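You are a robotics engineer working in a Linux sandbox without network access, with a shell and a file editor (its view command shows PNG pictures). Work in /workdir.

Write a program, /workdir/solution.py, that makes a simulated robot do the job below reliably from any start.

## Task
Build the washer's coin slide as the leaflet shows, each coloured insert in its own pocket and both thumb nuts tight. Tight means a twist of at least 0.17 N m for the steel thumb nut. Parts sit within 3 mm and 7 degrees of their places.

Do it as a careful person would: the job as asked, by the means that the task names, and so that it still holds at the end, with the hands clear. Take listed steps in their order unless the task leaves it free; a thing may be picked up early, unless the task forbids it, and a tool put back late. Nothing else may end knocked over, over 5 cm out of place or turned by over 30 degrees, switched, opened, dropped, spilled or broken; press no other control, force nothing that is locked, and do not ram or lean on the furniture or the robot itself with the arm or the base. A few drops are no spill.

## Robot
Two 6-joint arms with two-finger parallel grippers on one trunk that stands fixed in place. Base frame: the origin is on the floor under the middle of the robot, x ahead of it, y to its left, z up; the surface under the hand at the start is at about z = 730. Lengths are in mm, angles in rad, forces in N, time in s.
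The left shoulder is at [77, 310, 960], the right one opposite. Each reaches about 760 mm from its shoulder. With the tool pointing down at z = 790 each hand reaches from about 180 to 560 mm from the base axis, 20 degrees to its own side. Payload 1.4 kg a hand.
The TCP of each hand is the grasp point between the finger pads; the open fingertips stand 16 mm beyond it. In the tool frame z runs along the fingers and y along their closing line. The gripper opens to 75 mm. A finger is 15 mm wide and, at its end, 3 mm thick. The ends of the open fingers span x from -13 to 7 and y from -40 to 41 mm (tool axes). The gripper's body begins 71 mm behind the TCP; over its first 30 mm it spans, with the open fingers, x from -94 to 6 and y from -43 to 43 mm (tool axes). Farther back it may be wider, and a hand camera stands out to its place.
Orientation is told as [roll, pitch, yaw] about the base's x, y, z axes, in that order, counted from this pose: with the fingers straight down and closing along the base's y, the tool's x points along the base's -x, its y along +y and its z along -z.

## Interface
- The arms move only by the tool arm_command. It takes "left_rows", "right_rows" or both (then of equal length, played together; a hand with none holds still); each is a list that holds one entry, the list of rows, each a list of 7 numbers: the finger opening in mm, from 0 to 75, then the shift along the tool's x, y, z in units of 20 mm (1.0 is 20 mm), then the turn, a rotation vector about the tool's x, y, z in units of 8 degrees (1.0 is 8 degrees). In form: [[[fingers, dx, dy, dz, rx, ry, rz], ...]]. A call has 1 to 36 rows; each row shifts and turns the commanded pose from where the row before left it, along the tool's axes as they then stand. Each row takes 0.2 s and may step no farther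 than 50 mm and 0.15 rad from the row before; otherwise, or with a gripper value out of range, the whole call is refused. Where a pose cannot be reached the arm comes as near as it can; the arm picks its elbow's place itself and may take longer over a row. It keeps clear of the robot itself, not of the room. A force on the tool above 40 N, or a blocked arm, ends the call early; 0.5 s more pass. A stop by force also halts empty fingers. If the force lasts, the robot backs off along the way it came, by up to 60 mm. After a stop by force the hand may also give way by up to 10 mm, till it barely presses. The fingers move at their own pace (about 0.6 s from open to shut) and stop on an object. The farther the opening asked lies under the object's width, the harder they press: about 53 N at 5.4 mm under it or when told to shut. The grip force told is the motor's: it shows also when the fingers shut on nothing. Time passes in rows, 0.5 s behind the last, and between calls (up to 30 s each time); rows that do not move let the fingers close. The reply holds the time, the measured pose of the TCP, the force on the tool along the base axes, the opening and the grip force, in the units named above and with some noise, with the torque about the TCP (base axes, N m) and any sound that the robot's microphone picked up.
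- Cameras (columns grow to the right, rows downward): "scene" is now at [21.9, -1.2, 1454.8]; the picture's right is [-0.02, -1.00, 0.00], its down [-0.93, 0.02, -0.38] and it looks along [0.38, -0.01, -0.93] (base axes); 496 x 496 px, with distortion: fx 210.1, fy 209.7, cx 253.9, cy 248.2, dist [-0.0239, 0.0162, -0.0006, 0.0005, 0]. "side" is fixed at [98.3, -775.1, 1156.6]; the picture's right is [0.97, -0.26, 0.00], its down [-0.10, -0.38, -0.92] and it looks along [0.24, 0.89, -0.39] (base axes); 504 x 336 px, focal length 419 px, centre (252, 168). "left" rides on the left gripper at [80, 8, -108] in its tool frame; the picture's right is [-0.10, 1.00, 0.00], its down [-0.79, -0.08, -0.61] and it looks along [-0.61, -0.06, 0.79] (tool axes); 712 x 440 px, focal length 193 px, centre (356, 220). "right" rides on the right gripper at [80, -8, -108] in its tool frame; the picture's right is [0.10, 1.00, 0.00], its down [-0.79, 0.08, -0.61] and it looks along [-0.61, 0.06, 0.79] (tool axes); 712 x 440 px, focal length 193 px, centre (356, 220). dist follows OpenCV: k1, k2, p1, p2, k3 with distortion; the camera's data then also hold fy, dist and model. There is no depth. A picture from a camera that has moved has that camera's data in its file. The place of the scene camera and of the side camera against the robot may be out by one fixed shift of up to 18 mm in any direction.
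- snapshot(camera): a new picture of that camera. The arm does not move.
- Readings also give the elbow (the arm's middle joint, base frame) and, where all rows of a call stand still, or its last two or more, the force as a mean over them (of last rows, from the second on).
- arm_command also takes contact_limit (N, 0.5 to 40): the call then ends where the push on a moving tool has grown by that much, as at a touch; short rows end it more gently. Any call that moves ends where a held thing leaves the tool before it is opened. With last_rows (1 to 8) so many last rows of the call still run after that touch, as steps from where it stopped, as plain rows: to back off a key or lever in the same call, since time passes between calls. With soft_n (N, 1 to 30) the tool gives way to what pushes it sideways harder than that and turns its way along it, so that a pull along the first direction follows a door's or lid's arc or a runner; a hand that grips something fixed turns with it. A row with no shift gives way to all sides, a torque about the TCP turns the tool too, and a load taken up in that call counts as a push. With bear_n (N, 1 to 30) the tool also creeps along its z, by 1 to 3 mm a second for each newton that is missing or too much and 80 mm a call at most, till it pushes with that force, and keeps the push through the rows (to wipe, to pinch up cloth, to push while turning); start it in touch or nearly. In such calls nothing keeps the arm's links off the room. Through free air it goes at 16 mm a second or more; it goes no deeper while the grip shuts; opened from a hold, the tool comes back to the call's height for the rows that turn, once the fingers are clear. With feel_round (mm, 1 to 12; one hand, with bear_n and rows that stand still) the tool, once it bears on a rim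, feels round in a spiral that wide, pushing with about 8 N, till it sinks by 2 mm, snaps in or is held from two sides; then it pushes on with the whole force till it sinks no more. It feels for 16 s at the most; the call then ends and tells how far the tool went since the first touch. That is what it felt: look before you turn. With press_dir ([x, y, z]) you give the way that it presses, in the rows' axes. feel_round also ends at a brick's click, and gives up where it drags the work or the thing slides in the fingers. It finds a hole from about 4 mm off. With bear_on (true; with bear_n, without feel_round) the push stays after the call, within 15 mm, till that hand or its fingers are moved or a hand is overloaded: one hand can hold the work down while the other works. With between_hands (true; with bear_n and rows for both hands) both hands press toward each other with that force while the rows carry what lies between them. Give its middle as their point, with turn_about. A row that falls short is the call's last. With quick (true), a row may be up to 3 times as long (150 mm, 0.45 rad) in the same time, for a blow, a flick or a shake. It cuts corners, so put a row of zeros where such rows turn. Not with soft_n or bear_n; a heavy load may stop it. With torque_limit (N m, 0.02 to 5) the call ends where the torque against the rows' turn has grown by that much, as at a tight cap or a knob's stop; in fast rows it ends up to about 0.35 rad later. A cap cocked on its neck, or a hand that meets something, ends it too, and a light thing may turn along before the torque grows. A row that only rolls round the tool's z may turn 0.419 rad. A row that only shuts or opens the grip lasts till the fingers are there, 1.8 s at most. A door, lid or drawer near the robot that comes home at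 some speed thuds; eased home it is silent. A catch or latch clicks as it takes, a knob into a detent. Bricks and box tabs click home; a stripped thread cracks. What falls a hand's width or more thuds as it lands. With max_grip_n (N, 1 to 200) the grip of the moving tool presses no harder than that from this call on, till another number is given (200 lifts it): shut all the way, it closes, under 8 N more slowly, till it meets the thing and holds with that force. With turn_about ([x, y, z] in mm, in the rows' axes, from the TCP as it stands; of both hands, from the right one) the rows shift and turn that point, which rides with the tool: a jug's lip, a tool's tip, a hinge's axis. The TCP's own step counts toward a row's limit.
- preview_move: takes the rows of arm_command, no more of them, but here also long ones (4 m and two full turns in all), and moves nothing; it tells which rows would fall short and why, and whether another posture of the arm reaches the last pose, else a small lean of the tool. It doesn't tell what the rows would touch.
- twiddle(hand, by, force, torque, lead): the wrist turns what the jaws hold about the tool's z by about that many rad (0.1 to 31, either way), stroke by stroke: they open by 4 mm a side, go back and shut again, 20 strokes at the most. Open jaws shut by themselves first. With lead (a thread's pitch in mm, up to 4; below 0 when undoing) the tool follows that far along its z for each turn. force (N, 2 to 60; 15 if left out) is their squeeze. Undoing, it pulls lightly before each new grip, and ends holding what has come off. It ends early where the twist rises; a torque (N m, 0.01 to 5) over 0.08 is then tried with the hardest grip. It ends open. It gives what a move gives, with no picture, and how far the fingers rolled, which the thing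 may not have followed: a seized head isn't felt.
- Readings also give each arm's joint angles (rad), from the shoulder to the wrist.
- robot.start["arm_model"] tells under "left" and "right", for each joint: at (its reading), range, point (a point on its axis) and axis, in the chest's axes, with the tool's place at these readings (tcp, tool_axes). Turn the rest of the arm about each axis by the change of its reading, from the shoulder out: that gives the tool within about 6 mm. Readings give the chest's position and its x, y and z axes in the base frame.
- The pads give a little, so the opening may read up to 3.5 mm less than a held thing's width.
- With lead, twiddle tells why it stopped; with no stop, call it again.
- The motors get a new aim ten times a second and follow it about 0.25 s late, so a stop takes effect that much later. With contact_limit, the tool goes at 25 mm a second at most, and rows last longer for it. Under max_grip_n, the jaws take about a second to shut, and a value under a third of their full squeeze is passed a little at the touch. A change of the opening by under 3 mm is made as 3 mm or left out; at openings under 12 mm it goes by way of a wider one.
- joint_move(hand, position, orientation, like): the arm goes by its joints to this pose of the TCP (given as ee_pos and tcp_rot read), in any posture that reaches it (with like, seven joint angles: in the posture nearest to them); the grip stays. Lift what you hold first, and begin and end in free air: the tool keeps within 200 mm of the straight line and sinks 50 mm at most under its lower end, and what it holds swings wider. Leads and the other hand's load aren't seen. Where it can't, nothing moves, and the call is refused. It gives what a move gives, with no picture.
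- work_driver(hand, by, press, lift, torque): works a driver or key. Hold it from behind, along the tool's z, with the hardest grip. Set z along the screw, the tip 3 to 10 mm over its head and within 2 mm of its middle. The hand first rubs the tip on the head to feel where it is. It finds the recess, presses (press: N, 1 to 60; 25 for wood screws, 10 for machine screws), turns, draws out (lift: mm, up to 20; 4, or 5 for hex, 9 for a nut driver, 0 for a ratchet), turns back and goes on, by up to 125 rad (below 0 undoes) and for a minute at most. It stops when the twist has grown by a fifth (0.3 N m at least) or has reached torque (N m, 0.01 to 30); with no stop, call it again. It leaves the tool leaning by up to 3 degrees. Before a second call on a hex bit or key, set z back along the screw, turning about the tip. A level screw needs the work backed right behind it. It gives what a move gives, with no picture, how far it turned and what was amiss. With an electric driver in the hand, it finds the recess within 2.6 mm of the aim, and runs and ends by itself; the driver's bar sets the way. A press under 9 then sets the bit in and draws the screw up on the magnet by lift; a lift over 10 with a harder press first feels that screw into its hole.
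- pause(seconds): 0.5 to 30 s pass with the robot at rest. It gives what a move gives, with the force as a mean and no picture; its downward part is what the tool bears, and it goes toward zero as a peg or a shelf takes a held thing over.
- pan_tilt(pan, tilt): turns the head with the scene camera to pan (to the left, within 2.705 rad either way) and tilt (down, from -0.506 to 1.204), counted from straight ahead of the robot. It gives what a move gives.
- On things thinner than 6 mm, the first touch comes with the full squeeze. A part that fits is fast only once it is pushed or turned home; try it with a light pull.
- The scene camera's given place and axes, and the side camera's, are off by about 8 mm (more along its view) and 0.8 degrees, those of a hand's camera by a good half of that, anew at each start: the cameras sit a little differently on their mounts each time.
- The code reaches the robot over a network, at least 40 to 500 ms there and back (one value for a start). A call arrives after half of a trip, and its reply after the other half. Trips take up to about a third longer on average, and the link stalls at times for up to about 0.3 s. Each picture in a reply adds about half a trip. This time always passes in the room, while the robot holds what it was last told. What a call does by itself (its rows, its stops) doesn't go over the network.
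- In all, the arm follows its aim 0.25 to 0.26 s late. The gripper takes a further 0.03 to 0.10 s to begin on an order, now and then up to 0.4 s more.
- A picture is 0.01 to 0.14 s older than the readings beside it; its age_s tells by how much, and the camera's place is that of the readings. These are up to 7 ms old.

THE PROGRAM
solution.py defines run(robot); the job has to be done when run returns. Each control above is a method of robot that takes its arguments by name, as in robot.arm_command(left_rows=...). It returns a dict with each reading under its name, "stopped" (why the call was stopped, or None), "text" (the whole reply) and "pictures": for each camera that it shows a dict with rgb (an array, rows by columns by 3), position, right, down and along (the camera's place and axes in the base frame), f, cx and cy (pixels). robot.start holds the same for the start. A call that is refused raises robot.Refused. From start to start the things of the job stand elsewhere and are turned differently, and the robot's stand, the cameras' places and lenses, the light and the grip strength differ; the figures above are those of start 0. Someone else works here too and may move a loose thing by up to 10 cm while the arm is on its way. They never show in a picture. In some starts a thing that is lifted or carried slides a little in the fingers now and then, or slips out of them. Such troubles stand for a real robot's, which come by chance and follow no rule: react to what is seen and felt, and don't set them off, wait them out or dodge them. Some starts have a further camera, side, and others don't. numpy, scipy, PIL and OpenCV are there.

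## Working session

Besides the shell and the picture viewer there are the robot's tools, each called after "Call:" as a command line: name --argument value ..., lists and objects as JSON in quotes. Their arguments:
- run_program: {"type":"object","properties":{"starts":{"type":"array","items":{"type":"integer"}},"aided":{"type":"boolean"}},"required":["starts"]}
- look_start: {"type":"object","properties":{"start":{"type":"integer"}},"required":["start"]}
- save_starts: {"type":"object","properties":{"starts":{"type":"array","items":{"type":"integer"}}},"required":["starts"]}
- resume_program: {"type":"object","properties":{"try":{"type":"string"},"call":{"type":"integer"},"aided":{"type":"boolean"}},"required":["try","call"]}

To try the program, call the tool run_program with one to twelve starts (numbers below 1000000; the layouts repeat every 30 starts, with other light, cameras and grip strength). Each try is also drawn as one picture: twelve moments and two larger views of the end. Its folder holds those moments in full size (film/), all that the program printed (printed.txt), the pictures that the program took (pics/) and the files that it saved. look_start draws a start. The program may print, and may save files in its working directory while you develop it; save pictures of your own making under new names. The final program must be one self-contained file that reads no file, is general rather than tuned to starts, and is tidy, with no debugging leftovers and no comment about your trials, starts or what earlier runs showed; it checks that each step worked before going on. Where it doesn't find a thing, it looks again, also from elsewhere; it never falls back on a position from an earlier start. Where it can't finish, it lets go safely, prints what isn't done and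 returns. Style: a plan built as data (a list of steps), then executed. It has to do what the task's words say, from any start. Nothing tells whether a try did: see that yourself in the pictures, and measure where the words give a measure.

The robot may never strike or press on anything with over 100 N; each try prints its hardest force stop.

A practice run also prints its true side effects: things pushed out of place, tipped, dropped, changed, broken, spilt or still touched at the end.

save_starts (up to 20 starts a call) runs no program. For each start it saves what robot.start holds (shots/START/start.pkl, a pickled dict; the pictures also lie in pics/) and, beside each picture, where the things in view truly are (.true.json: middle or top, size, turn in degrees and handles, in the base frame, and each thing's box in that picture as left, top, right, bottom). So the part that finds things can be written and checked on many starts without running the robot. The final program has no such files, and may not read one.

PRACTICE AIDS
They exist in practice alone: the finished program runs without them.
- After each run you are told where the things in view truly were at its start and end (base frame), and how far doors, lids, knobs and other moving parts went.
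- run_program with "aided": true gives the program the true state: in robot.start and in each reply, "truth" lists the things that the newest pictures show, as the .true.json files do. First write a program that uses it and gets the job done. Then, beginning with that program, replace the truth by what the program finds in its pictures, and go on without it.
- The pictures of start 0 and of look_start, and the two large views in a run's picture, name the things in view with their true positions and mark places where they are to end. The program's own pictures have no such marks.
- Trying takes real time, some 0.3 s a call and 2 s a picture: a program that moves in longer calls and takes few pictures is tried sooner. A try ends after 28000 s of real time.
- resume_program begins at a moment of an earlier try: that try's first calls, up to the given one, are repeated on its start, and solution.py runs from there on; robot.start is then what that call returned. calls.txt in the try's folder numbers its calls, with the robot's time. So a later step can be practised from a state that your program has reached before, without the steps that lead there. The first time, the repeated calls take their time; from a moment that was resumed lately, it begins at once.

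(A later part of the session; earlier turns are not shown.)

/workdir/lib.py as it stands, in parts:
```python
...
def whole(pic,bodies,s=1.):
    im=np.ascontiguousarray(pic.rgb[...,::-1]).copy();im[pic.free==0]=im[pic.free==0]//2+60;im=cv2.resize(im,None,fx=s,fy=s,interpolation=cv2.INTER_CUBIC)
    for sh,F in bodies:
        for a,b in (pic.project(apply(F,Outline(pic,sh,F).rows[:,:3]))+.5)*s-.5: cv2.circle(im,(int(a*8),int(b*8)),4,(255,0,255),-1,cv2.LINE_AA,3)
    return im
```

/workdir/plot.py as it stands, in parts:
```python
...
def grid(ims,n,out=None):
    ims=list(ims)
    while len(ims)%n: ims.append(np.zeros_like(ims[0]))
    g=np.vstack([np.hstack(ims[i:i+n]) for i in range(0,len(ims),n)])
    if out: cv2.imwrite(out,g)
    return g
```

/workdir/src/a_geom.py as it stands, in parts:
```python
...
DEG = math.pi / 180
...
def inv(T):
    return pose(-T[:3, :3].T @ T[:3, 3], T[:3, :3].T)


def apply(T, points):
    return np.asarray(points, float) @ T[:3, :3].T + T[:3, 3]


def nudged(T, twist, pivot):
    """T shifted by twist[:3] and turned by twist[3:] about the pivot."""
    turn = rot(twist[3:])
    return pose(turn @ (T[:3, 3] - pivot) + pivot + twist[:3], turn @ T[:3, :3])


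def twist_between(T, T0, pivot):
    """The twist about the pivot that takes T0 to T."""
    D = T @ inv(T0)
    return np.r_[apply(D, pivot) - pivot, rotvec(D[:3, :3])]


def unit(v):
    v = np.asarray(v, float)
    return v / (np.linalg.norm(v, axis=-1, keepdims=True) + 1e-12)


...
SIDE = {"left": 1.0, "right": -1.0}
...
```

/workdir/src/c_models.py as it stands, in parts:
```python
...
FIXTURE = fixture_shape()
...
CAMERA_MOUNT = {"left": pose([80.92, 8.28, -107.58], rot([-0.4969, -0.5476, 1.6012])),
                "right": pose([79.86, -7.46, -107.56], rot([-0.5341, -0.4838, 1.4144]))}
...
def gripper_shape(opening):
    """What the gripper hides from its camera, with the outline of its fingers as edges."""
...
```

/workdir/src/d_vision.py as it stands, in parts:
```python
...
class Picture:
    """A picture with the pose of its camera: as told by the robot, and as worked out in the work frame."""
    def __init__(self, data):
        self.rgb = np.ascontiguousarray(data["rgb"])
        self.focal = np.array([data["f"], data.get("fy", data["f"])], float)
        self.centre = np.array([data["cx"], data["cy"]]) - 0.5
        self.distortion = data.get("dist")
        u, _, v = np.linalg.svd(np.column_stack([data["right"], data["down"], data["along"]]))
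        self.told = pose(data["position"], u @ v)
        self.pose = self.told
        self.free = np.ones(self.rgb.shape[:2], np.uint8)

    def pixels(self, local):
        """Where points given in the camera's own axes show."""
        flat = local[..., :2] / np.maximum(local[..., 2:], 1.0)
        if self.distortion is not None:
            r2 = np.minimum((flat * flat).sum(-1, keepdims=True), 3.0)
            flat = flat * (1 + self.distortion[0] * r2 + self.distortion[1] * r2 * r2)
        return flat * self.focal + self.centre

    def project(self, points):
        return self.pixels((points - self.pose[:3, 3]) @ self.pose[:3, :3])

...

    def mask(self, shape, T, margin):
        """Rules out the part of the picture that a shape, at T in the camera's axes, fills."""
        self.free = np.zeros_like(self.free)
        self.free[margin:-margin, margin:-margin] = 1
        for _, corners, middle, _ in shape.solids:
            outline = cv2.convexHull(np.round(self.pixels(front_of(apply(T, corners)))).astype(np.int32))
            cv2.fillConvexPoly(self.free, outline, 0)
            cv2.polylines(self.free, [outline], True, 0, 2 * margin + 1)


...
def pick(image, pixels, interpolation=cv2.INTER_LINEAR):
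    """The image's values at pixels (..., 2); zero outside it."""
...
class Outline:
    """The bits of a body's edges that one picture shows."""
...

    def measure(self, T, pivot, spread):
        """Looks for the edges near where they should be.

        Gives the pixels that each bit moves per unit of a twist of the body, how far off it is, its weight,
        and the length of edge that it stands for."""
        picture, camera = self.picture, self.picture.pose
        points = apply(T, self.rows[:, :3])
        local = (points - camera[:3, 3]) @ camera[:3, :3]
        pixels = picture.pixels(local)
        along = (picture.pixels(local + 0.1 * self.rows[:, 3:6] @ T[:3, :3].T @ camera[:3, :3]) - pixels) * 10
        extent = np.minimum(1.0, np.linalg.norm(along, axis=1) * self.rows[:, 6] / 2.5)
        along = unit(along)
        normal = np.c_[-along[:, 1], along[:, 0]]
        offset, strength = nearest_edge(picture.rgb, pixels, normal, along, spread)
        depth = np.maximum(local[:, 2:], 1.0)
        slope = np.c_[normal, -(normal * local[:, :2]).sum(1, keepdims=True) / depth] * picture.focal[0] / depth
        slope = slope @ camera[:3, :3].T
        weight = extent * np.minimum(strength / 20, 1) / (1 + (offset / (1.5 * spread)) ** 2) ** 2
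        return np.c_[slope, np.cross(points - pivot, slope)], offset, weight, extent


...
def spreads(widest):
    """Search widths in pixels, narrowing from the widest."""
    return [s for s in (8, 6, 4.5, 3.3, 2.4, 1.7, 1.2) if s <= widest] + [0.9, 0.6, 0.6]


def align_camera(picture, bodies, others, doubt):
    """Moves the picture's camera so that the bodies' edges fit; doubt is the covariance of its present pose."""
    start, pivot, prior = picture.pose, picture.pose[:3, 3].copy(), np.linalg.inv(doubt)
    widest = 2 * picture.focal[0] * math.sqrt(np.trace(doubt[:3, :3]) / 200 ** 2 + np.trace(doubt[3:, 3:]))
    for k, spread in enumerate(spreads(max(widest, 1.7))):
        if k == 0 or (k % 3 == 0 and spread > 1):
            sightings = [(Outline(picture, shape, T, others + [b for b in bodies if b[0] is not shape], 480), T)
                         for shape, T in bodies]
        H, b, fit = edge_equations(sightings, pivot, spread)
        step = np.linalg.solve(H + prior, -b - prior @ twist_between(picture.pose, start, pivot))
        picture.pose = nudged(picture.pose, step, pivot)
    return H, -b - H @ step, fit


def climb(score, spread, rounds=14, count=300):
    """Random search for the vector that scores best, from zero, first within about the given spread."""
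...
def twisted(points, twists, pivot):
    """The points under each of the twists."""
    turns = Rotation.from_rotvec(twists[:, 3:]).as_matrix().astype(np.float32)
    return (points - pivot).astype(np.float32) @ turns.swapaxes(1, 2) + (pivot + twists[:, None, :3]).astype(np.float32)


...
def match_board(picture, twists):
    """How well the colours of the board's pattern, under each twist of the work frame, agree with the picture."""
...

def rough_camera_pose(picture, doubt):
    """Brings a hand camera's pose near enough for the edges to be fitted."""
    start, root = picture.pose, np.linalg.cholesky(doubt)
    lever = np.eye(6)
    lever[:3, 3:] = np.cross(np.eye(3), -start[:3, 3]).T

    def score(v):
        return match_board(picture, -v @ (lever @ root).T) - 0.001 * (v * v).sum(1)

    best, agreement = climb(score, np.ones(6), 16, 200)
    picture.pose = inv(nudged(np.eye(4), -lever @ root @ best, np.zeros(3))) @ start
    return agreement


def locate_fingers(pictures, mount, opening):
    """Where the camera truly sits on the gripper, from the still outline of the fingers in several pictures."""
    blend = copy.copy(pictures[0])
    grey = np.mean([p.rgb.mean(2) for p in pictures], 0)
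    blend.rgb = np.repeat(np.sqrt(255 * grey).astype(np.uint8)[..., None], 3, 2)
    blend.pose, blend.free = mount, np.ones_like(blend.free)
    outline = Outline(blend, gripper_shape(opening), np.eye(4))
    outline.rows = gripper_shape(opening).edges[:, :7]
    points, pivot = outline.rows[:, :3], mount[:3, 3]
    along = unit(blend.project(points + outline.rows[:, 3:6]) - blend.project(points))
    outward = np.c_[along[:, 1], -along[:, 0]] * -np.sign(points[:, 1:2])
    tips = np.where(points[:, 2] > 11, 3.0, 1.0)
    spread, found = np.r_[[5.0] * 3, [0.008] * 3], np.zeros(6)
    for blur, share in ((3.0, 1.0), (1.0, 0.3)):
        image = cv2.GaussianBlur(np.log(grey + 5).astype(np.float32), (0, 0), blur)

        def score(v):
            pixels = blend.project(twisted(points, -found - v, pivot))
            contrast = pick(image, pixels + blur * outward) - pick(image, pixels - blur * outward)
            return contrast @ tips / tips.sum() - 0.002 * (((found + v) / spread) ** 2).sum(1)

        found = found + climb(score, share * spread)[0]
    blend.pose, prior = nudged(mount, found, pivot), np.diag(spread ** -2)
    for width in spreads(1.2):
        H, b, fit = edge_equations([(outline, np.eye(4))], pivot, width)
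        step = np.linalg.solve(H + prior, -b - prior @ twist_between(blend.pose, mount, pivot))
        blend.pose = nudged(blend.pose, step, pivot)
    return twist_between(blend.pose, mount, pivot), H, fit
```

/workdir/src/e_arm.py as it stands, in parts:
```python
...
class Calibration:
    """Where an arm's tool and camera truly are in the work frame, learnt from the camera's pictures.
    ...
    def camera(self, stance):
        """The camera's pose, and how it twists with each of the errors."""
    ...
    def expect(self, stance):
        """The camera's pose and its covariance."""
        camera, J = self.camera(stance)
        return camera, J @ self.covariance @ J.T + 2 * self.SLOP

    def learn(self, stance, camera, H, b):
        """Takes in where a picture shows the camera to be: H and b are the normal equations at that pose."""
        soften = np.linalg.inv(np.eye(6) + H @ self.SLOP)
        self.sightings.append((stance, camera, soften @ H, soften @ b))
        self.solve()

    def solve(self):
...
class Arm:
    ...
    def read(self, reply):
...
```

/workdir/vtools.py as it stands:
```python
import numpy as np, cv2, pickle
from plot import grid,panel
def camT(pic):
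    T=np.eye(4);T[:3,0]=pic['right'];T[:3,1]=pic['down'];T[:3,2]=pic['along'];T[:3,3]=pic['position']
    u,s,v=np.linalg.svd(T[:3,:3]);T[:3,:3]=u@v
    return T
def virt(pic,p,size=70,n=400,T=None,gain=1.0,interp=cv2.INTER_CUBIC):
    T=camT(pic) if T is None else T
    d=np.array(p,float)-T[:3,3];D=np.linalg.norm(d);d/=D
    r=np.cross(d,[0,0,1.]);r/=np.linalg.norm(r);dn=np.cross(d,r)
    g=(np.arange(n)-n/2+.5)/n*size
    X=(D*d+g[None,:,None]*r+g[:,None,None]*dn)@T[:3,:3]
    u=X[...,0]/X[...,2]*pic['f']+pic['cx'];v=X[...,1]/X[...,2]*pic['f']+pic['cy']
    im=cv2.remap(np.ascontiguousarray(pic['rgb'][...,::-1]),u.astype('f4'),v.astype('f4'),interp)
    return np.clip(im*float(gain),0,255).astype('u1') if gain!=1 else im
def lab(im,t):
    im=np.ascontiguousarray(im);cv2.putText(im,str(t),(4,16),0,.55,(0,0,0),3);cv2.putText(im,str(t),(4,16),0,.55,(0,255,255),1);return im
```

View /workdir/v/a.png

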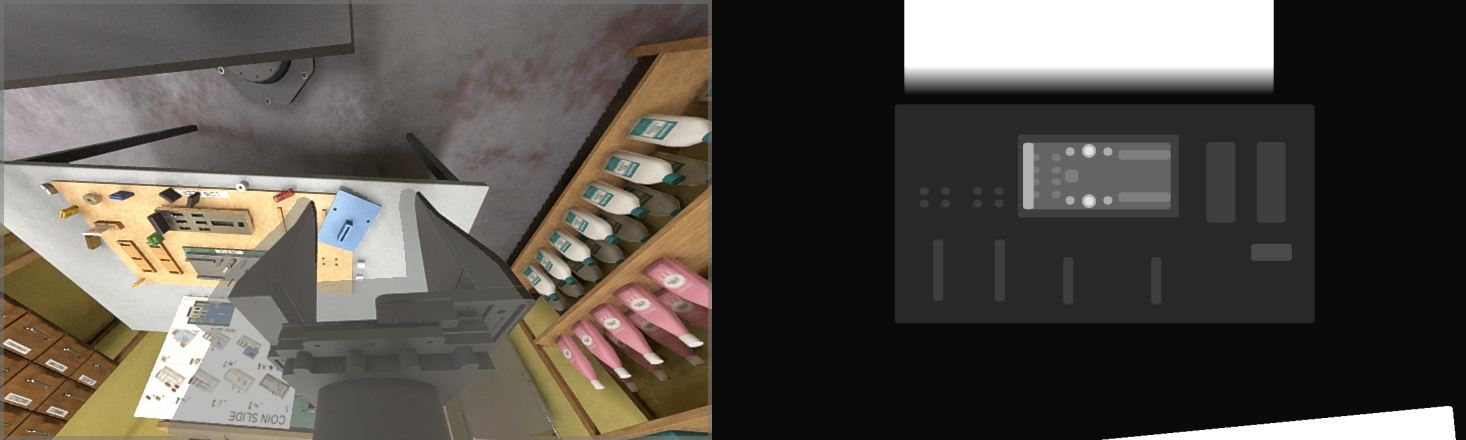

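Call:
run_program --starts '[0,21,12,5]' --aided true

```text
start 0: the program ran to its end; ended at 114 s after 43 calls; force stops 0; side effects: none; picture: runs/008_start0/film.png
truly, at the start (base frame, mm): coin carrier middle [294.0, 31.0, 765.0], turned -107.0 degrees; guide roller middle [592.0, 114.0, 749.0], turned 54.0 degrees; guide roller middle [355.0, 182.0, 749.0], turned -12.0 degrees; guide roller middle [570.0, 237.0, 749.0], turned 55.0 degrees; guide roller middle [483.0, 384.0, 739.0], turned 0.0 degrees; return spring middle [485.0, 254.0, 748.0], turned -21.0 degrees; return spring middle [629.0, 344.0, 738.0], turned 82.0 degrees; ratchet bar middle [271.0, -224.0, 750.0], turned -96.0 degrees; yellow coin insert middle [210.0, -187.0, 743.0], turned -35.0 degrees; black blank insert middle [587.0, -273.0, 743.0], turned -174.0 degrees; blue coin insert middle [348.0, -323.0, 734.0], turned 21.0 degrees; green coin insert middle [359.0, -240.0, 753.0], turned -178.0 degrees; black blank insert middle [405.0, -289.0, 753.0], turned 127.0 degrees; yellow coin insert middle [567.0, -145.0, 753.0], turned -13.0 degrees; chute cover middle [371.0, 311.0, 760.0], turned -67.0 degrees; price plate middle [329.0, -230.0, 761.0], turned -96.0 degrees
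truly, at the end (base frame, mm): coin carrier middle [294.0, 31.0, 765.0], turned -107.0 degrees; guide roller middle [592.0, 114.0, 749.0], turned 54.0 degrees; guide roller middle [355.0, 182.0, 749.0], turned -12.0 degrees; guide roller middle [570.0, 237.0, 749.0], turned 55.0 degrees; guide roller middle [483.0, 384.0, 739.0], turned 0.0 degrees; return spring middle [485.0, 254.0, 748.0], turned -21.0 degrees; return spring middle [629.0, 344.0, 738.0], turned 82.0 degrees; ratchet bar middle [271.0, -224.0, 750.0], turned -96.0 degrees; yellow coin insert middle [210.0, -187.0, 743.0], turned -35.0 degrees; black blank insert middle [587.0, -273.0, 743.0], turned -174.0 degrees; blue coin insert middle [348.0, -323.0, 734.0], turned 21.0 degrees; green coin insert middle [359.0, -240.0, 753.0], turned -178.0 degrees; black blank insert middle [405.0, -289.0, 753.0], turned 127.0 degrees; yellow coin insert middle [567.0, -145.0, 753.0], turned -13.0 degrees; chute cover middle [371.0, 311.0, 760.0], turned -67.0 degrees; price plate middle [329.0, -230.0, 761.0], turned -96.0 degrees
agree 0.49 cpu 6

start 21: the program ran to its end; ended at 103 s after 43 calls; force stops 0; side effects: none; picture: runs/008_start21/film.png
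truly, at the start (base frame, mm): coin carrier middle [421.0, 71.0, 765.0], turned -96.0 degrees; guide roller middle [638.0, 407.0, 739.0], turned 177.0 degrees; guide roller middle [694.0, 222.0, 749.0], turned 175.0 degrees; guide roller middle [584.0, 414.0, 739.0], turned 173.0 degrees; guide roller middle [347.0, 183.0, 739.0], turned -67.0 degrees; return spring middle [368.0, 268.0, 748.0], turned -68.0 degrees; return spring middle [517.0, 239.0, 748.0], turned -167.0 degrees; ratchet bar middle [478.0, -291.0, 740.0], turned 144.0 degrees; yellow coin insert middle [634.0, -265.0, 753.0], turned -64.0 degrees; black blank insert middle [353.0, 29.0, 753.0], turned -141.0 degrees; blue coin insert middle [348.0, -81.0, 753.0], turned 78.0 degrees; green coin insert middle [467.0, -87.0, 753.0], turned -177.0 degrees; black blank insert middle [365.0, 74.0, 753.0], turned -38.0 degrees; yellow coin insert middle [383.0, -244.0, 753.0], turned 129.0 degrees; chute cover middle [447.0, 392.0, 755.0], turned 150.0 degrees; price plate middle [427.0, -191.0, 761.0], turned -96.0 degrees
truly, at the end (base frame, mm): coin carrier middle [421.0, 71.0, 765.0], turned -96.0 degrees; guide roller middle [638.0, 407.0, 739.0], turned 177.0 degrees; guide roller middle [694.0, 222.0, 749.0], turned 175.0 degrees; guide roller middle [584.0, 414.0, 739.0], turned 173.0 degrees; guide roller middle [347.0, 183.0, 739.0], turned -67.0 degrees; return spring middle [368.0, 268.0, 748.0], turned -68.0 degrees; return spring middle [517.0, 239.0, 748.0], turned -167.0 degrees; ratchet bar middle [478.0, -291.0, 740.0], turned 144.0 degrees; yellow coin insert middle [634.0, -265.0, 753.0], turned -64.0 degrees; black blank insert middle [353.0, 29.0, 753.0], turned -141.0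 degrees; blue coin insert middle [348.0, -81.0, 753.0], turned 78.0 degrees; green coin insert middle [467.0, -87.0, 753.0], turned -177.0 degrees; black blank insert middle [365.0, 74.0, 753.0], turned -38.0 degrees; yellow coin insert middle [383.0, -244.0, 753.0], turned 129.0 degrees; chute cover middle [447.0, 392.0, 755.0], turned 150.0 degrees; price plate middle [427.0, -191.0, 761.0], turned -96.0 degrees
agree 0.51 cpu 6

start 12: the program ran to its end; ended at 111 s after 44 calls; force stops 0; side effects: none; picture: runs/008_start12/film.png
truly, at the start (base frame, mm): coin carrier middle [238.0, 48.0, 765.0], turned -91.0 degrees; guide roller middle [499.0, 323.0, 749.0], turned 22.0 degrees; guide roller middle [328.0, 404.0, 739.0], turned -176.0 degrees; guide roller middle [483.0, 150.0, 749.0], turned 68.0 degrees; guide roller middle [509.0, 396.0, 739.0], turned -24.0 degrees; return spring middle [442.0, 368.0, 748.0], turned 34.0 degrees; return spring middle [361.0, 272.0, 748.0], turned 21.0 degrees; ratchet bar middle [248.0, -287.0, 748.0], turned -95.0 degrees; yellow coin insert middle [403.0, -301.0, 734.0], turned -7.0 degrees; black blank insert middle [407.0, 201.0, 753.0], turned -179.0 degrees; blue coin insert middle [229.0, -218.0, 753.0], turned -20.0 degrees; green coin insert middle [183.0, -263.0, 753.0], turned -148.0 degrees; black blank insert middle [498.0, 89.0, 753.0], turned 6.0 degrees; yellow coin insert middle [484.0, -135.0, 753.0], turned -167.0 degrees; chute cover middle [246.0, 268.0, 761.0], turned -91.0 degrees; price plate middle [267.0, -213.0, 761.0], turned -91.0 degrees
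truly, at the end (base frame, mm): coin carrier middle [238.0, 48.0, 765.0], turned -91.0 degrees; guide roller middle [499.0, 323.0, 749.0], turned 22.0 degrees; guide roller middle [328.0, 404.0, 739.0], turned -176.0 degrees; guide roller middle [483.0, 150.0, 749.0], turned 68.0 degrees; guide roller middle [509.0, 396.0, 739.0], turned -24.0 degrees; return spring middle [442.0, 368.0, 748.0], turned 34.0 degrees; return spring middle [361.0, 272.0, 748.0], turned 21.0 degrees; ratchet bar middle [248.0, -287.0, 748.0], turned -95.0 degrees; yellow coin insert middle [403.0, -301.0, 734.0], turned -7.0 degrees; black blank insert middle [407.0, 201.0, 753.0], turned -179.0 degrees; blue coin insert middle [229.0, -218.0, 753.0], turned -20.0 degrees; green coin insert middle [183.0, -263.0, 753.0], turned -148.0 degrees; black blank insert middle [498.0, 89.0, 753.0], turned 6.0 degrees; yellow coin insert middle [484.0, -135.0, 753.0], turned -167.0 degrees; chute cover middle [246.0, 268.0, 761.0], turned -91.0 degrees; price plate middle [267.0, -213.0, 761.0], turned -91.0 degrees
agree 0.44 cpu 6

start 5: the program ran to its end; ended at 104 s after 43 calls; force stops 0; side effects: none; picture: runs/008_start5/film.png
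truly, at the start (base frame, mm): coin carrier middle [395.0, 54.0, 765.0], turned -92.0 degrees; guide roller middle [519.0, 374.0, 749.0], turned -111.0 degrees; guide roller middle [667.0, 319.0, 749.0], turned -117.0 degrees; guide roller middle [304.0, 297.0, 739.0], turned 89.0 degrees; guide roller middle [451.0, 80.0, 749.0], turned -112.0 degrees; return spring middle [525.0, 299.0, 748.0], turned -85.0 degrees; return spring middle [619.0, 349.0, 748.0], turned 5.0 degrees; ratchet bar middle [341.0, -287.0, 736.0], turned 14.0 degrees; yellow coin insert middle [550.0, -252.0, 753.0], turned 157.0 degrees; black blank insert middle [554.0, -93.0, 753.0], turned 39.0 degrees; blue coin insert middle [330.0, -128.0, 753.0], turned -132.0 degrees; green coin insert middle [458.0, 4.0, 753.0], turned -119.0 degrees; black blank insert middle [442.0, -287.0, 743.0], turned 180.0 degrees; yellow coin insert middle [487.0, -247.0, 753.0], turned 12.0 degrees; chute cover middle [408.0, 275.0, 761.0], turned -92.0 degrees; price plate middle [417.0, -207.0, 761.0], turned -92.0 degrees
truly, at the end (base frame, mm): coin carrier middle [395.0, 54.0, 765.0], turned -92.0 degrees; guide roller middle [519.0, 374.0, 749.0], turned -111.0 degrees; guide roller middle [667.0, 319.0, 749.0], turned -117.0 degrees; guide roller middle [304.0, 297.0, 739.0], turned 89.0 degrees; guide roller middle [451.0, 80.0, 749.0], turned -112.0 degrees; return spring middle [525.0, 299.0, 748.0], turned -85.0 degrees; return spring middle [619.0, 349.0, 748.0], turned 5.0 degrees; ratchet bar middle [341.0, -287.0, 736.0], turned 14.0 degrees; yellow coin insert middle [550.0, -252.0, 753.0], turned 157.0 degrees; black blank insert middle [554.0, -93.0, 753.0], turned 39.0 degrees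; blue coin insert middle [330.0, -128.0, 753.0], turned -132.0 degrees; green coin insert middle [458.0, 4.0, 753.0], turned -119.0 degrees; black blank insert middle [442.0, -287.0, 743.0], turned 180.0 degrees; yellow coin insert middle [487.0, -247.0, 753.0], turned 12.0 degrees; chute cover middle [408.0, 275.0, 761.0], turned -92.0 degrees; price plate middle [417.0, -207.0, 761.0], turned -92.0 degrees
agree 0.46 cpu 6
```

```bash
cd /workdir && cat >> lib.py <<'E'
def load_pics(d):
    out={}
    for h,v in d['pics'].items():
        out[h]=[]
        for x in v: p=Picture.__new__(Picture);p.__dict__.update(x);out[h].append(p)
    return out
E
cat > t4.py <<'E'
from lib import *
ims=[]
for run in sys.argv[1:]:
    d=pickle.load(open(f'runs/{run}/log.pkl','rb'));P=load_pics(d)
    for h in SIDE:
        m=Calibration(h,d['B']);t=time.time()
        tw,H,fit=locate_fingers(P[h],CAMERA_MOUNT[h],75.);print(run,h,'fingers',tw[:3],tw[3:]/DEG,round(fit,2),np.sqrt(np.diag(np.linalg.inv(H))))
        m.fingers=(tw,np.linalg.inv(np.linalg.inv(H)+np.diag(np.r_[[1.]*3,[.003]*3]**2)));m.solve()
        o=''
        for p in P[h]:
            p.mask(gripper_shape(75),inv(m.mount),4)
            p.pose,D=m.expect(p.stance);T0=p.pose;sz=math.sqrt(np.trace(D[:3,:3])+200**2*np.trace(D[3:,3:]))
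            if sz>5: ag=rough_camera_pose(p,D);D=np.linalg.inv(np.linalg.inv(D)+np.diag(np.r_[[3.]*3,[.012]*3]**-2))
            T1=p.pose;H,b,fit=align_camera(p,[(FIXTURE,np.eye(4))],[],D)
            o+=' [%.0f %.0f %.1f f%.2f]'%(sz,np.linalg.norm((T1-T0)[:3,3]),np.linalg.norm((p.pose-T1)[:3,3]),fit)
            if fit>.3: m.learn(p.stance,p.pose,H,b)
        R=np.array([twist_between(m.camera(s)[0],T,T[:3,3]) for s,T,_,_ in m.sightings])
        print(o,'%.1fs'%(time.time()-t));print('  res',R[:,:3].std(0),R[:,3:].std(0)/DEG,'base',m.errors[:3],m.errors[3:6]/DEG,'mount',m.errors[6:9],m.errors[9:12]/DEG,'off',m.offsets/DEG)
        ims+=[whole(p,[(FIXTURE,np.eye(4))]) for p in P[h][:2]]
grid(ims[:8],2,'v/a.png')
E
python t4.py 008_start21 008_start12 008_start5 008_start0
```

```text
008_start21 left fingers [-1.92 -6.59  2.23] [0.18 0.03 0.06] 0.83 [0.56 2.38 0.54 0.01 0.01 0.01]
 [61 64 6.7 f0.37] [12 6 1.9 f0.30] [6 9 4.1 f0.31] [3 0 1.8 f0.29] [6 4 1.3 f0.14] [5 14 1.9 f0.17] [6 15 2.0 f0.26] [5 14 2.3 f0.25] [3 0 1.8 f0.21] 11.9s
  res [0.75 0.84 1.68] [0.24 0.29 0.14] base [-13.71  63.62  35.64] [ 3.12 -0.05 -0.14] mount [-1.97 -8.11  2.26] [-0.42  0.42 -0.41] off [ 0.38  6.93  1.69 -2.2  -1.71  2.35]
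008_start21 right fingers [ 3.84 -4.12  1.76] [-0.2   0.22  0.15] 0.83 [0.66 2.24 0.58 0.01 0.01 0.01]
 [59 20 16.5 f0.71] [17 17 3.5 f0.74] [4 0 4.4 f0.45] [3 0 6.7 f0.52] [4 0 4.4 f0.42] [3 0 3.8 f0.55] [2 0 3.3 f0.35] [2 0 3.0 f0.67] [1 0 3.6 f0.65] 4.3s
  res [1.71 1.32 1.49] [0.17 0.37 0.14] base [ 7.15  7.27 -2.24] [ 0.12  1.19 -0.34] mount [ 4.39 -4.34  2.45] [-0.01 -0.07  0.26] off [-0.94 -2.79  0.37  2.37 -1.84 -3.02]
008_start12 left fingers [-1.   -5.3   9.42] [-0.04 -0.01  0.13] 0.87 [0.5  1.81 0.5  0.01 0.01 0.01]
 [66 41 3.1 f0.49] [7 9 3.4 f0.45] [13 8 0.9 f0.43] [7 28 6.8 f0.32] [4 0 5.7 f0.34] [2 0 0.8 f0.29] [3 0 3.2 f0.34] [2 0 1.4 f0.35] [2 0 1.3 f0.36] 7.3s
  res [7.73 3.8  6.56] [0.75 1.01 0.28] base [-20.82 -13.67 -10.33] [0.35 2.15 1.01] mount [ 0.07 -1.82  7.06] [-0.22  0.68 -0.09] off [-2.8  10.51 -5.5   1.41 -3.17 -2.74]
008_start12 right fingers [ 3.16 -2.16 -0.11] [ 0.07 -0.09 -0.03] 0.85 [0.61 2.12 0.57 0.01 0.01 0.01]
 [82 31 18.0 f0.49] [7 5 8.1 f0.49] [10 32 7.2 f0.48] [6 23 2.7 f0.47] [2 0 1.5 f0.44] [2 0 1.8 f0.36] [3 0 1.6 f0.33] [4 0 0.0 f0.00] [3 0 0.9 f0.28] 7.2s
  res [1.46 0.9  2.05] [0.26 0.28 0.22] base [-3.33  0.47 -3.92] [ 3.61 -5.78  0.53] mount [ 5.37 -5.18 -1.1 ] [-0.34 -0.43 -0.24] off [ 1.46 10.01 -1.34  5.16  5.31  0.43]
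008_start5 left fingers [-5.07 -0.5  -1.06] [ 0.38 -0.05 -0.31] 0.85 [0.57 2.25 0.55 0.01 0.01 0.01]
 [57 95 5.4 f0.35] [13 34 3.8 f0.49] [6 13 0.4 f0.52] [6 9 2.0 f0.36] [3 0 0.4 f0.19] [4 0 1.2 f0.11] [6 3 0.7 f0.32] [2 0 0.6 f0.34] [3 0 0.8 f0.28] 8.4s
  res [1.13 1.09 3.04] [0.51 0.65 0.23] base [ 21.18  32.96 -63.56] [-5.59 -2.35 -1.05] mount [-4.08  0.3  -1.36] [ 0.32  0.03 -0.31] off [ 2.91 10.73  2.14 -3.71  5.28  5.44]
008_start5 right fingers [-3.05  4.31  8.29] [ 0.01  0.23 -0.15] 0.8 [0.54 2.29 0.5  0.01 0.01 0.01]
 [62 30 6.9 f0.37] [14 25 7.4 f0.39] [13 10 4.9 f0.29] [16 44 3.0 f0.30] [2 0 0.5 f0.30] [2 0 1.0 f0.29] [5 13 1.4 f0.19] [3 0 5.3 f0.25] [4 0 1.3 f0.28] 8.7s
  res [0.44 0.78 0.47] [0.13 0.01 0.03] base [44.07  6.11 -7.92] [ 2.84  2.47 -1.49] mount [-4.65  3.19  8.44] [-0.66  0.66 -0.74] off [-4.15 -8.56 -0.82  5.22 -5.16 -3.95]
008_start0 left fingers [-1.03 -4.66  1.36] [-0.18  0.24  0.2 ] 0.86 [0.53 1.97 0.54 0.01 0.01 0.01]
 [53 10 13.9 f0.68] [28 31 5.1 f0.53] [5 0 6.3 f0.56] [2 0 3.2 f0.45] [3 0 4.3 f0.63] [5 0 0.2 f0.06] [5 0 5.6 f0.88] [3 0 2.1 f0.65] [2 0 3.3 f0.68] 4.0s
  res [0.63 1.53 0.78] [0.27 0.07 0.19] base [-22.77  -5.81   8.73] [ 0.29 -0.14  0.18] mount [ 0.14 -4.34 -0.59] [-0.13  0.06  0.21] off [-0.49  0.02  2.48 -6.1   1.44 -3.95]
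008_start0 right fingers [ 4.04 -2.43  2.47] [ 0.38  0.1  -0.25] 0.84 [0.59 2.08 0.56 0.01 0.01 0.01]
 [53 38 8.1 f0.51] [35 49 1.6 f0.82] [7 7 11.5 f0.52] [6 13 9.4 f0.71] [2 0 1.4 f0.27] [3 0 4.4 f0.38] [2 0 0.7 f0.37] [2 0 1.0 f0.30] [2 0 1.9 f0.30] 7.3s
  res [2.72 4.4  5.55] [0.17 0.73 0.11] base [ 6.36 -8.16 23.87] [ 0.77 -0.37  0.54] mount [-0.52  1.33  0.67] [0.68 1.26 0.03] off [ 1.5   6.79 -2.71  1.97  0.56 -2.28]
```

View /workdir/v/a.png

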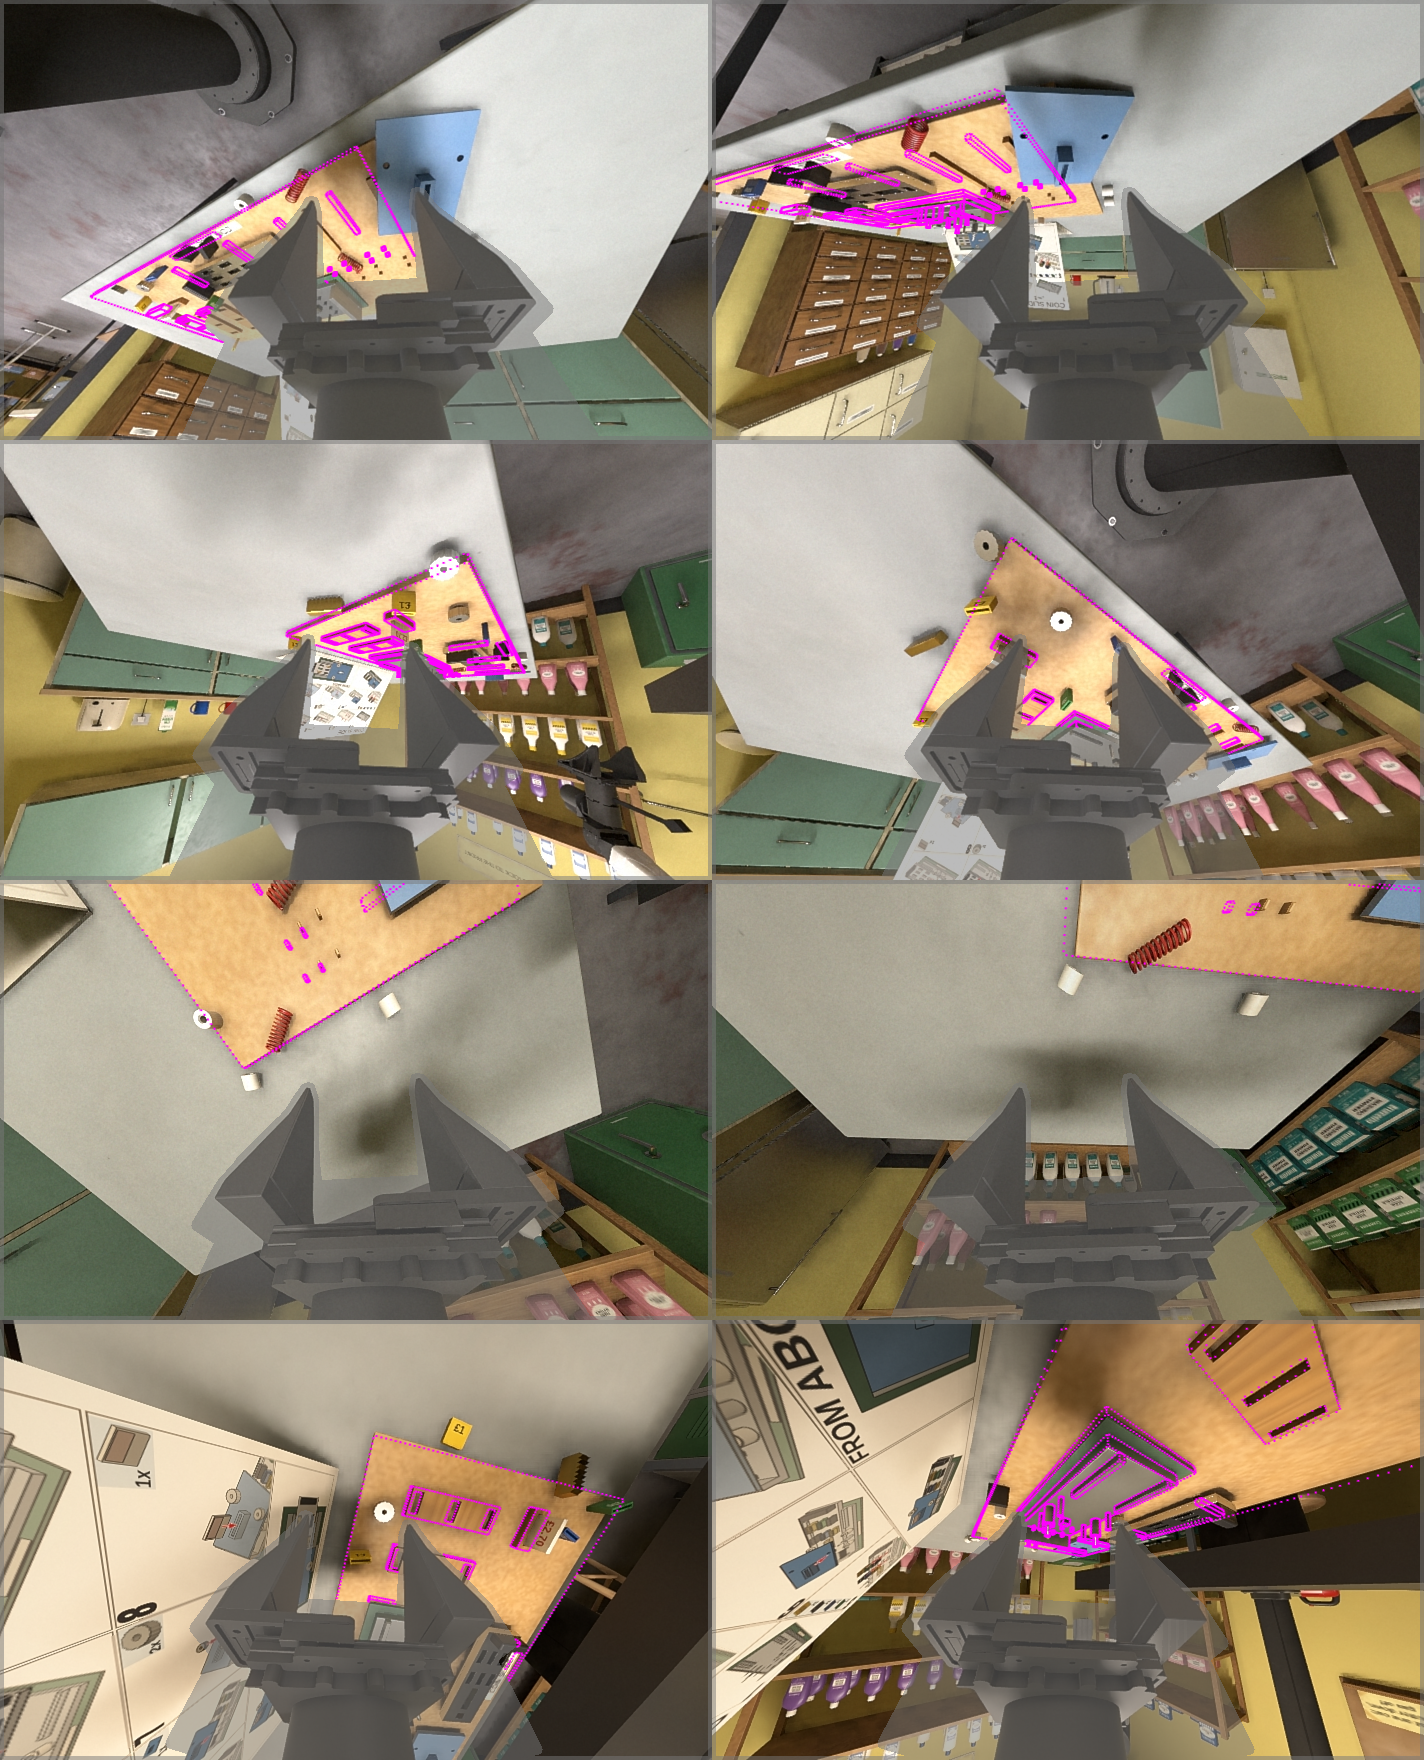

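```bash
cd /workdir && python - <<'E'
s=open('src/d_vision.py').read()
s=s.replace('''    def mask(self, shape, T, margin):''','''    def grain(self, blur):
        """Twice the direction across the picture's edges, as two channels, smeared over blur pixels."""
        if self.thin_edges is None:
            image = cv2.GaussianBlur(np.sqrt(255 * self.rgb.astype(np.float32) + 2000), (0, 0), 0.7)
            gx, gy = (cv2.Sobel(image, -1, dx, 1 - dx, scale=0.125) for dx in (1, 0))
            doubled = np.dstack([(gx * gx - gy * gy).sum(2), 2 * (gx * gy).sum(2)])
            size, angle = cv2.cartToPolar(doubled[..., 0].copy(), doubled[..., 1].copy())
            rows, columns = np.indices(size.shape, np.float32)
            dx, dy = np.cos(angle / 2), np.sin(angle / 2)
            ridge = np.all([size >= cv2.remap(size, columns + s * dx, rows + s * dy, cv2.INTER_LINEAR)
                            for s in (-1, 1)], 0)
            self.thin_edges = (doubled * (ridge * self.free / (size + 25))[..., None]).astype(np.float16)
        return cv2.GaussianBlur(self.thin_edges.astype(np.float32), (0, 0), blur) * (2.5 * blur)

    def mask(self, shape, T, margin):''')
s=s.replace('''        self.free = np.ones(self.rgb.shape[:2], np.uint8)
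''','''        self.free = np.ones(self.rgb.shape[:2], np.uint8)
        self.thin_edges = None
''')
s=s.replace('''    def measure(self, T, pivot, spread):''','''    def template(self, T):
        """The bits of edge as points, with the grain that each should lie on, weighted by its length."""
        points = apply(T, self.rows[:, :3])
        along = (self.picture.project(points + 0.1 * self.rows[:, 3:6] @ T[:3, :3].T) - self.picture.project(points)) * 10
        x, y = unit(along).T
        return points, np.c_[y * y - x * x, -2 * x * y] * np.linalg.norm(along, axis=1, keepdims=True) * self.rows[:, 6:]

    def measure(self, T, pivot, spread):''')
a=s.index('def rough_camera_pose');b=s.index('def locate_fingers')
s=s[:a]+'''def pixel_doubt(picture, doubt):
    return picture.focal[0] * math.sqrt(np.trace(doubt[:3, :3]) / 220 ** 2 + np.trace(doubt[3:, 3:])) / 1.6


def rough_camera_pose(picture, doubt):
    """Brings a hand camera's pose near enough for the edges to be fitted; gives the doubt that is left."""
    start, root, found = picture.pose, np.linalg.cholesky(doubt), np.zeros(6)
    lever = np.eye(6)
    lever[:3, 3:] = np.cross(np.eye(3), -start[:3, 3]).T
    to_twist, width = -(lever @ root).T, pixel_doubt(picture, doubt)
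    for blur in (b for b in (9.0, 4.5, 2.2) if b < width):
        points, expected = Outline(picture, FIXTURE, np.eye(4), reach=480).template(np.eye(4))
        keep = slice(None, None, len(points) // 400 + 1)
        points, expected, grain, now = points[keep], expected[keep], picture.grain(blur), found
        expected = (expected / (np.linalg.norm(expected, axis=1).sum() + 1e-9)).astype(np.float32).ravel()

        def score(v):
            seen = np.clip(pick(grain, picture.project(twisted(points, v @ to_twist, np.zeros(3)))), -1, 1)
            tints = match_board(picture, v @ to_twist) if blur > 8 else 0
            return seen.reshape(len(v), -1) @ expected + tints - 0.004 * ((now + v) ** 2).sum(1)

        step = climb(score, np.full(6, min(1.0, 3 * blur / width)), 12, 240)[0]
        found = found + step
        picture.pose = inv(nudged(np.eye(4), step @ to_twist, np.zeros(3))) @ picture.pose
    return np.linalg.inv(np.linalg.inv(doubt) + np.diag(np.r_[[3.0] * 3, [0.012] * 3] ** -2))


'''+s[b:]
s=s.replace("    widest = 2 * picture.focal[0] * math.sqrt(np.trace(doubt[:3, :3]) / 200 ** 2 + np.trace(doubt[3:, 3:]))\n    for k, spread in enumerate(spreads(max(widest, 1.7))):","    for k, spread in enumerate(spreads(np.clip(2 * pixel_doubt(picture, doubt), 1.7, 3.3))):")
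open('src/d_vision.py','w').write(s)
s=open('lib.py').read()
s=s.replace("p.__dict__.update(x);","p.__dict__.update(x);p.thin_edges=None;")
open('lib.py','w').write(s)
E
cat > t4.py <<'E'
from lib import *
ims=[]
for run in sys.argv[1:]:
    d=pickle.load(open(f'runs/{run}/log.pkl','rb'));P=load_pics(d)
    for h in SIDE:
        m=Calibration(h,d['B']);t=time.time()
        tw,H,fit=locate_fingers(P[h],CAMERA_MOUNT[h],75.)
        m.fingers=(tw,np.linalg.inv(np.linalg.inv(H)+np.diag(np.r_[[1.]*3,[.003]*3]**2)));m.solve()
        o='';todo=list(P[h]);done=[]
        for p in todo: p.mask(gripper_shape(75),inv(m.mount),4)
        def worth(p):
            p.pose,p.doubt=m.expect(p.stance);pts,e=Outline(p,FIXTURE,np.eye(4),reach=480).template(np.eye(4));return np.linalg.norm(e,axis=1).sum()
        while todo:
            p=max(todo,key=worth);todo.remove(p);w=worth(p);D=p.doubt;T0=p.pose;sz=pixel_doubt(p,D);done.append(p)
            D=rough_camera_pose(p,D)
            T1=p.pose;H,b,fit=align_camera(p,[(FIXTURE,np.eye(4))],[],D)
            o+=' [%d %.0f %.0f %.1f f%.2f]'%(w,sz,np.linalg.norm((T1-T0)[:3,3]),np.linalg.norm((p.pose-T1)[:3,3]),fit)
            if fit>.3: m.learn(p.stance,p.pose,H,b)
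        R=np.array([twist_between(m.camera(s)[0],T,T[:3,3]) for s,T,_,_ in m.sightings])
        print(run,h,o,'%.1fs'%(time.time()-t));print('  res',R[:,:3].std(0),R[:,3:].std(0)/DEG,'base',m.errors[:3],'fing',tw[:3],'mount',m.errors[6:9],m.errors[9:12]/DEG,'off',m.offsets/DEG)
        ims+=[whole(p,[(FIXTURE,np.eye(4))]) for p in done[:1]]
grid(ims[:8],2,'v/a.png')
E
python t4.py 008_start21 008_start12 008_start5 008_start0
```

```text
008_start21 left  [5747 35 10 3.9 f0.62] [4106 7 4 3.7 f0.57] [3294 8 10 2.0 f0.69] [2329 1 0 1.7 f0.55] [2346 1 0 1.1 f0.33] [2039 1 0 1.7 f0.48] [1733 1 0 0.5 f0.50] [1486 1 0 1.2 f0.52] [1028 1 0 2.3 f0.48] 3.6s
  res [0.27 0.44 0.33] [0.04 0.07 0.07] base [10.93  1.88 -7.92] fing [-1.92 -6.59  2.23] mount [-1.99 -4.97  2.33] [ 0.25 -0.15  0.12] off [-0.38 -0.09 -2.6   5.38 -0.13  0.56]
008_start21 right  [4587 35 5 2.2 f0.63] [4207 10 4 0.6 f0.66] [2978 4 3 1.6 f0.72] [2311 3 1 0.8 f0.70] [2309 1 0 1.6 f0.68] [1874 1 0 0.5 f0.71] [1461 1 0 1.7 f0.81] [1443 1 0 0.6 f0.70] [1360 1 0 0.4 f0.78] 5.0s
  res [0.21 0.21 0.15] [0.04 0.04 0.05] base [ 4.2   2.34 -1.87] fing [ 3.84 -4.12  1.76] mount [ 4.48 -4.15  0.44] [-0.16 -0.07  0.16] off [ 0.02 -0.35  0.54  1.02 -1.19 -1.35]
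008_start12 left  [3216 45 19 1.7 f0.55] [2312 11 11 1.2 f0.57] [2149 4 2 1.3 f0.55] [1821 3 3 2.0 f0.75] [1557 1 0 3.8 f0.47] [1380 1 0 3.3 f0.30] [1150 2 0 2.0 f0.29] [641 2 0 1.2 f0.35] [305 1 0 1.1 f0.77] 4.7s
  res [0.7  0.63 0.44] [0.16 0.19 0.14] base [ 7.32 17.68  6.58] fing [-1.   -5.3   9.42] mount [-1.32 -5.33  9.21] [-0.29 -0.05 -0.09] off [ 0.36  3.53 -0.01  0.2   0.78  1.31]
008_start12 right  [3863 50 16 5.5 f0.63] [2652 7 4 1.5 f0.80] [2347 4 10 2.9 f0.68] [2412 2 4 1.6 f0.74] [2126 2 0 3.5 f0.70] [1994 1 0 0.7 f0.71] [1589 1 0 1.2 f0.77] [1551 1 0 2.5 f0.75] [249 1 0 0.6 f0.14] 3.3s
  res [0.33 0.57 0.38] [0.06 0.06 0.1 ] base [21.81 13.69  2.62] fing [ 3.16 -2.16 -0.11] mount [ 3.1  -3.76 -1.41] [ 0.17 -0.28  0.12] off [ 1.02  0.34 -1.79  1.45  3.06 -1.44]
008_start5 left  [5619 34 4 2.7 f0.65] [2334 26 14 3.1 f0.56] [2249 3 7 0.9 f0.61] [1641 2 0 2.2 f0.57] [1805 1 0 2.7 f0.79] [1618 1 0 0.5 f0.56] [1347 1 0 0.5 f0.59] [1124 1 0 0.9 f0.54] [220 1 0 0.8 f0.86] 4.9s
  res [0.29 0.13 0.54] [0.05 0.1  0.05] base [10.04  1.17  2.67] fing [-5.07 -0.5  -1.06] mount [-3.6   1.76 -2.14] [ 0.54 -0.28 -0.15] off [ 0.35  0.93  0.86  0.64 -0.24  2.98]
008_start5 right  [4862 39 19 7.7 f0.59] [2889 12 6 0.8 f0.65] [2216 4 5 2.7 f0.58] [2202 1 0 3.3 f0.57] [1966 1 0 3.2 f0.49] [1948 1 0 0.5 f0.59] [1826 1 0 1.7 f0.72] [1753 1 0 1.2 f0.70] [1101 1 0 0.6 f0.71] 5.0s
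  res [0.47 0.41 0.43] [0.06 0.12 0.05] base [ 9.86 -1.34 -5.24] fing [-3.05  4.31  8.29] mount [-2.73  5.1   5.86] [0.28 0.09 0.12] off [-0.63 -1.08  0.33  2.33 -1.05  1.59]
008_start0 left  [3817 31 15 1.1 f0.69] [2231 21 35 1.0 f0.57] [1605 1 0 3.2 f0.43] [1472 2 4 1.3 f0.68] [1338 1 0 1.6 f0.45] [1252 1 0 0.5 f0.62] [531 2 0 0.7 f0.57] [423 2 0 1.5 f0.31] [216 1 0 0.1 f0.11] 4.9s
  res [0.6  0.47 0.45] [0.04 0.07 0.11] base [-23.17  -5.68   8.26] fing [-1.03 -4.66  1.36] mount [ 0.65 -3.59  0.26] [ 0.02 -0.    0.32] off [-0.49 -0.18  4.5  -5.72  1.24 -3.8 ]
008_start0 right  [4660 33 3 0.7 f0.67] [4094 21 14 0.3 f0.62] [2312 5 4 4.0 f0.69] [2185 1 0 2.4 f0.46] [2109 2 0 5.9 f0.44] [2067 1 0 3.5 f0.67] [1980 1 0 2.8 f0.70] [1941 1 0 0.4 f0.68] [436 1 0 1.2 f0.09] 4.2s
  res [0.49 1.55 0.24] [0.09 0.08 0.08] base [12.78  1.17  0.3 ] fing [ 4.04 -2.43  2.47] mount [5.78 1.74 2.5 ] [ 0.6   0.11 -0.05] off [ 1.42  0.68 -2.29  2.46  1.79 -1.92]
```

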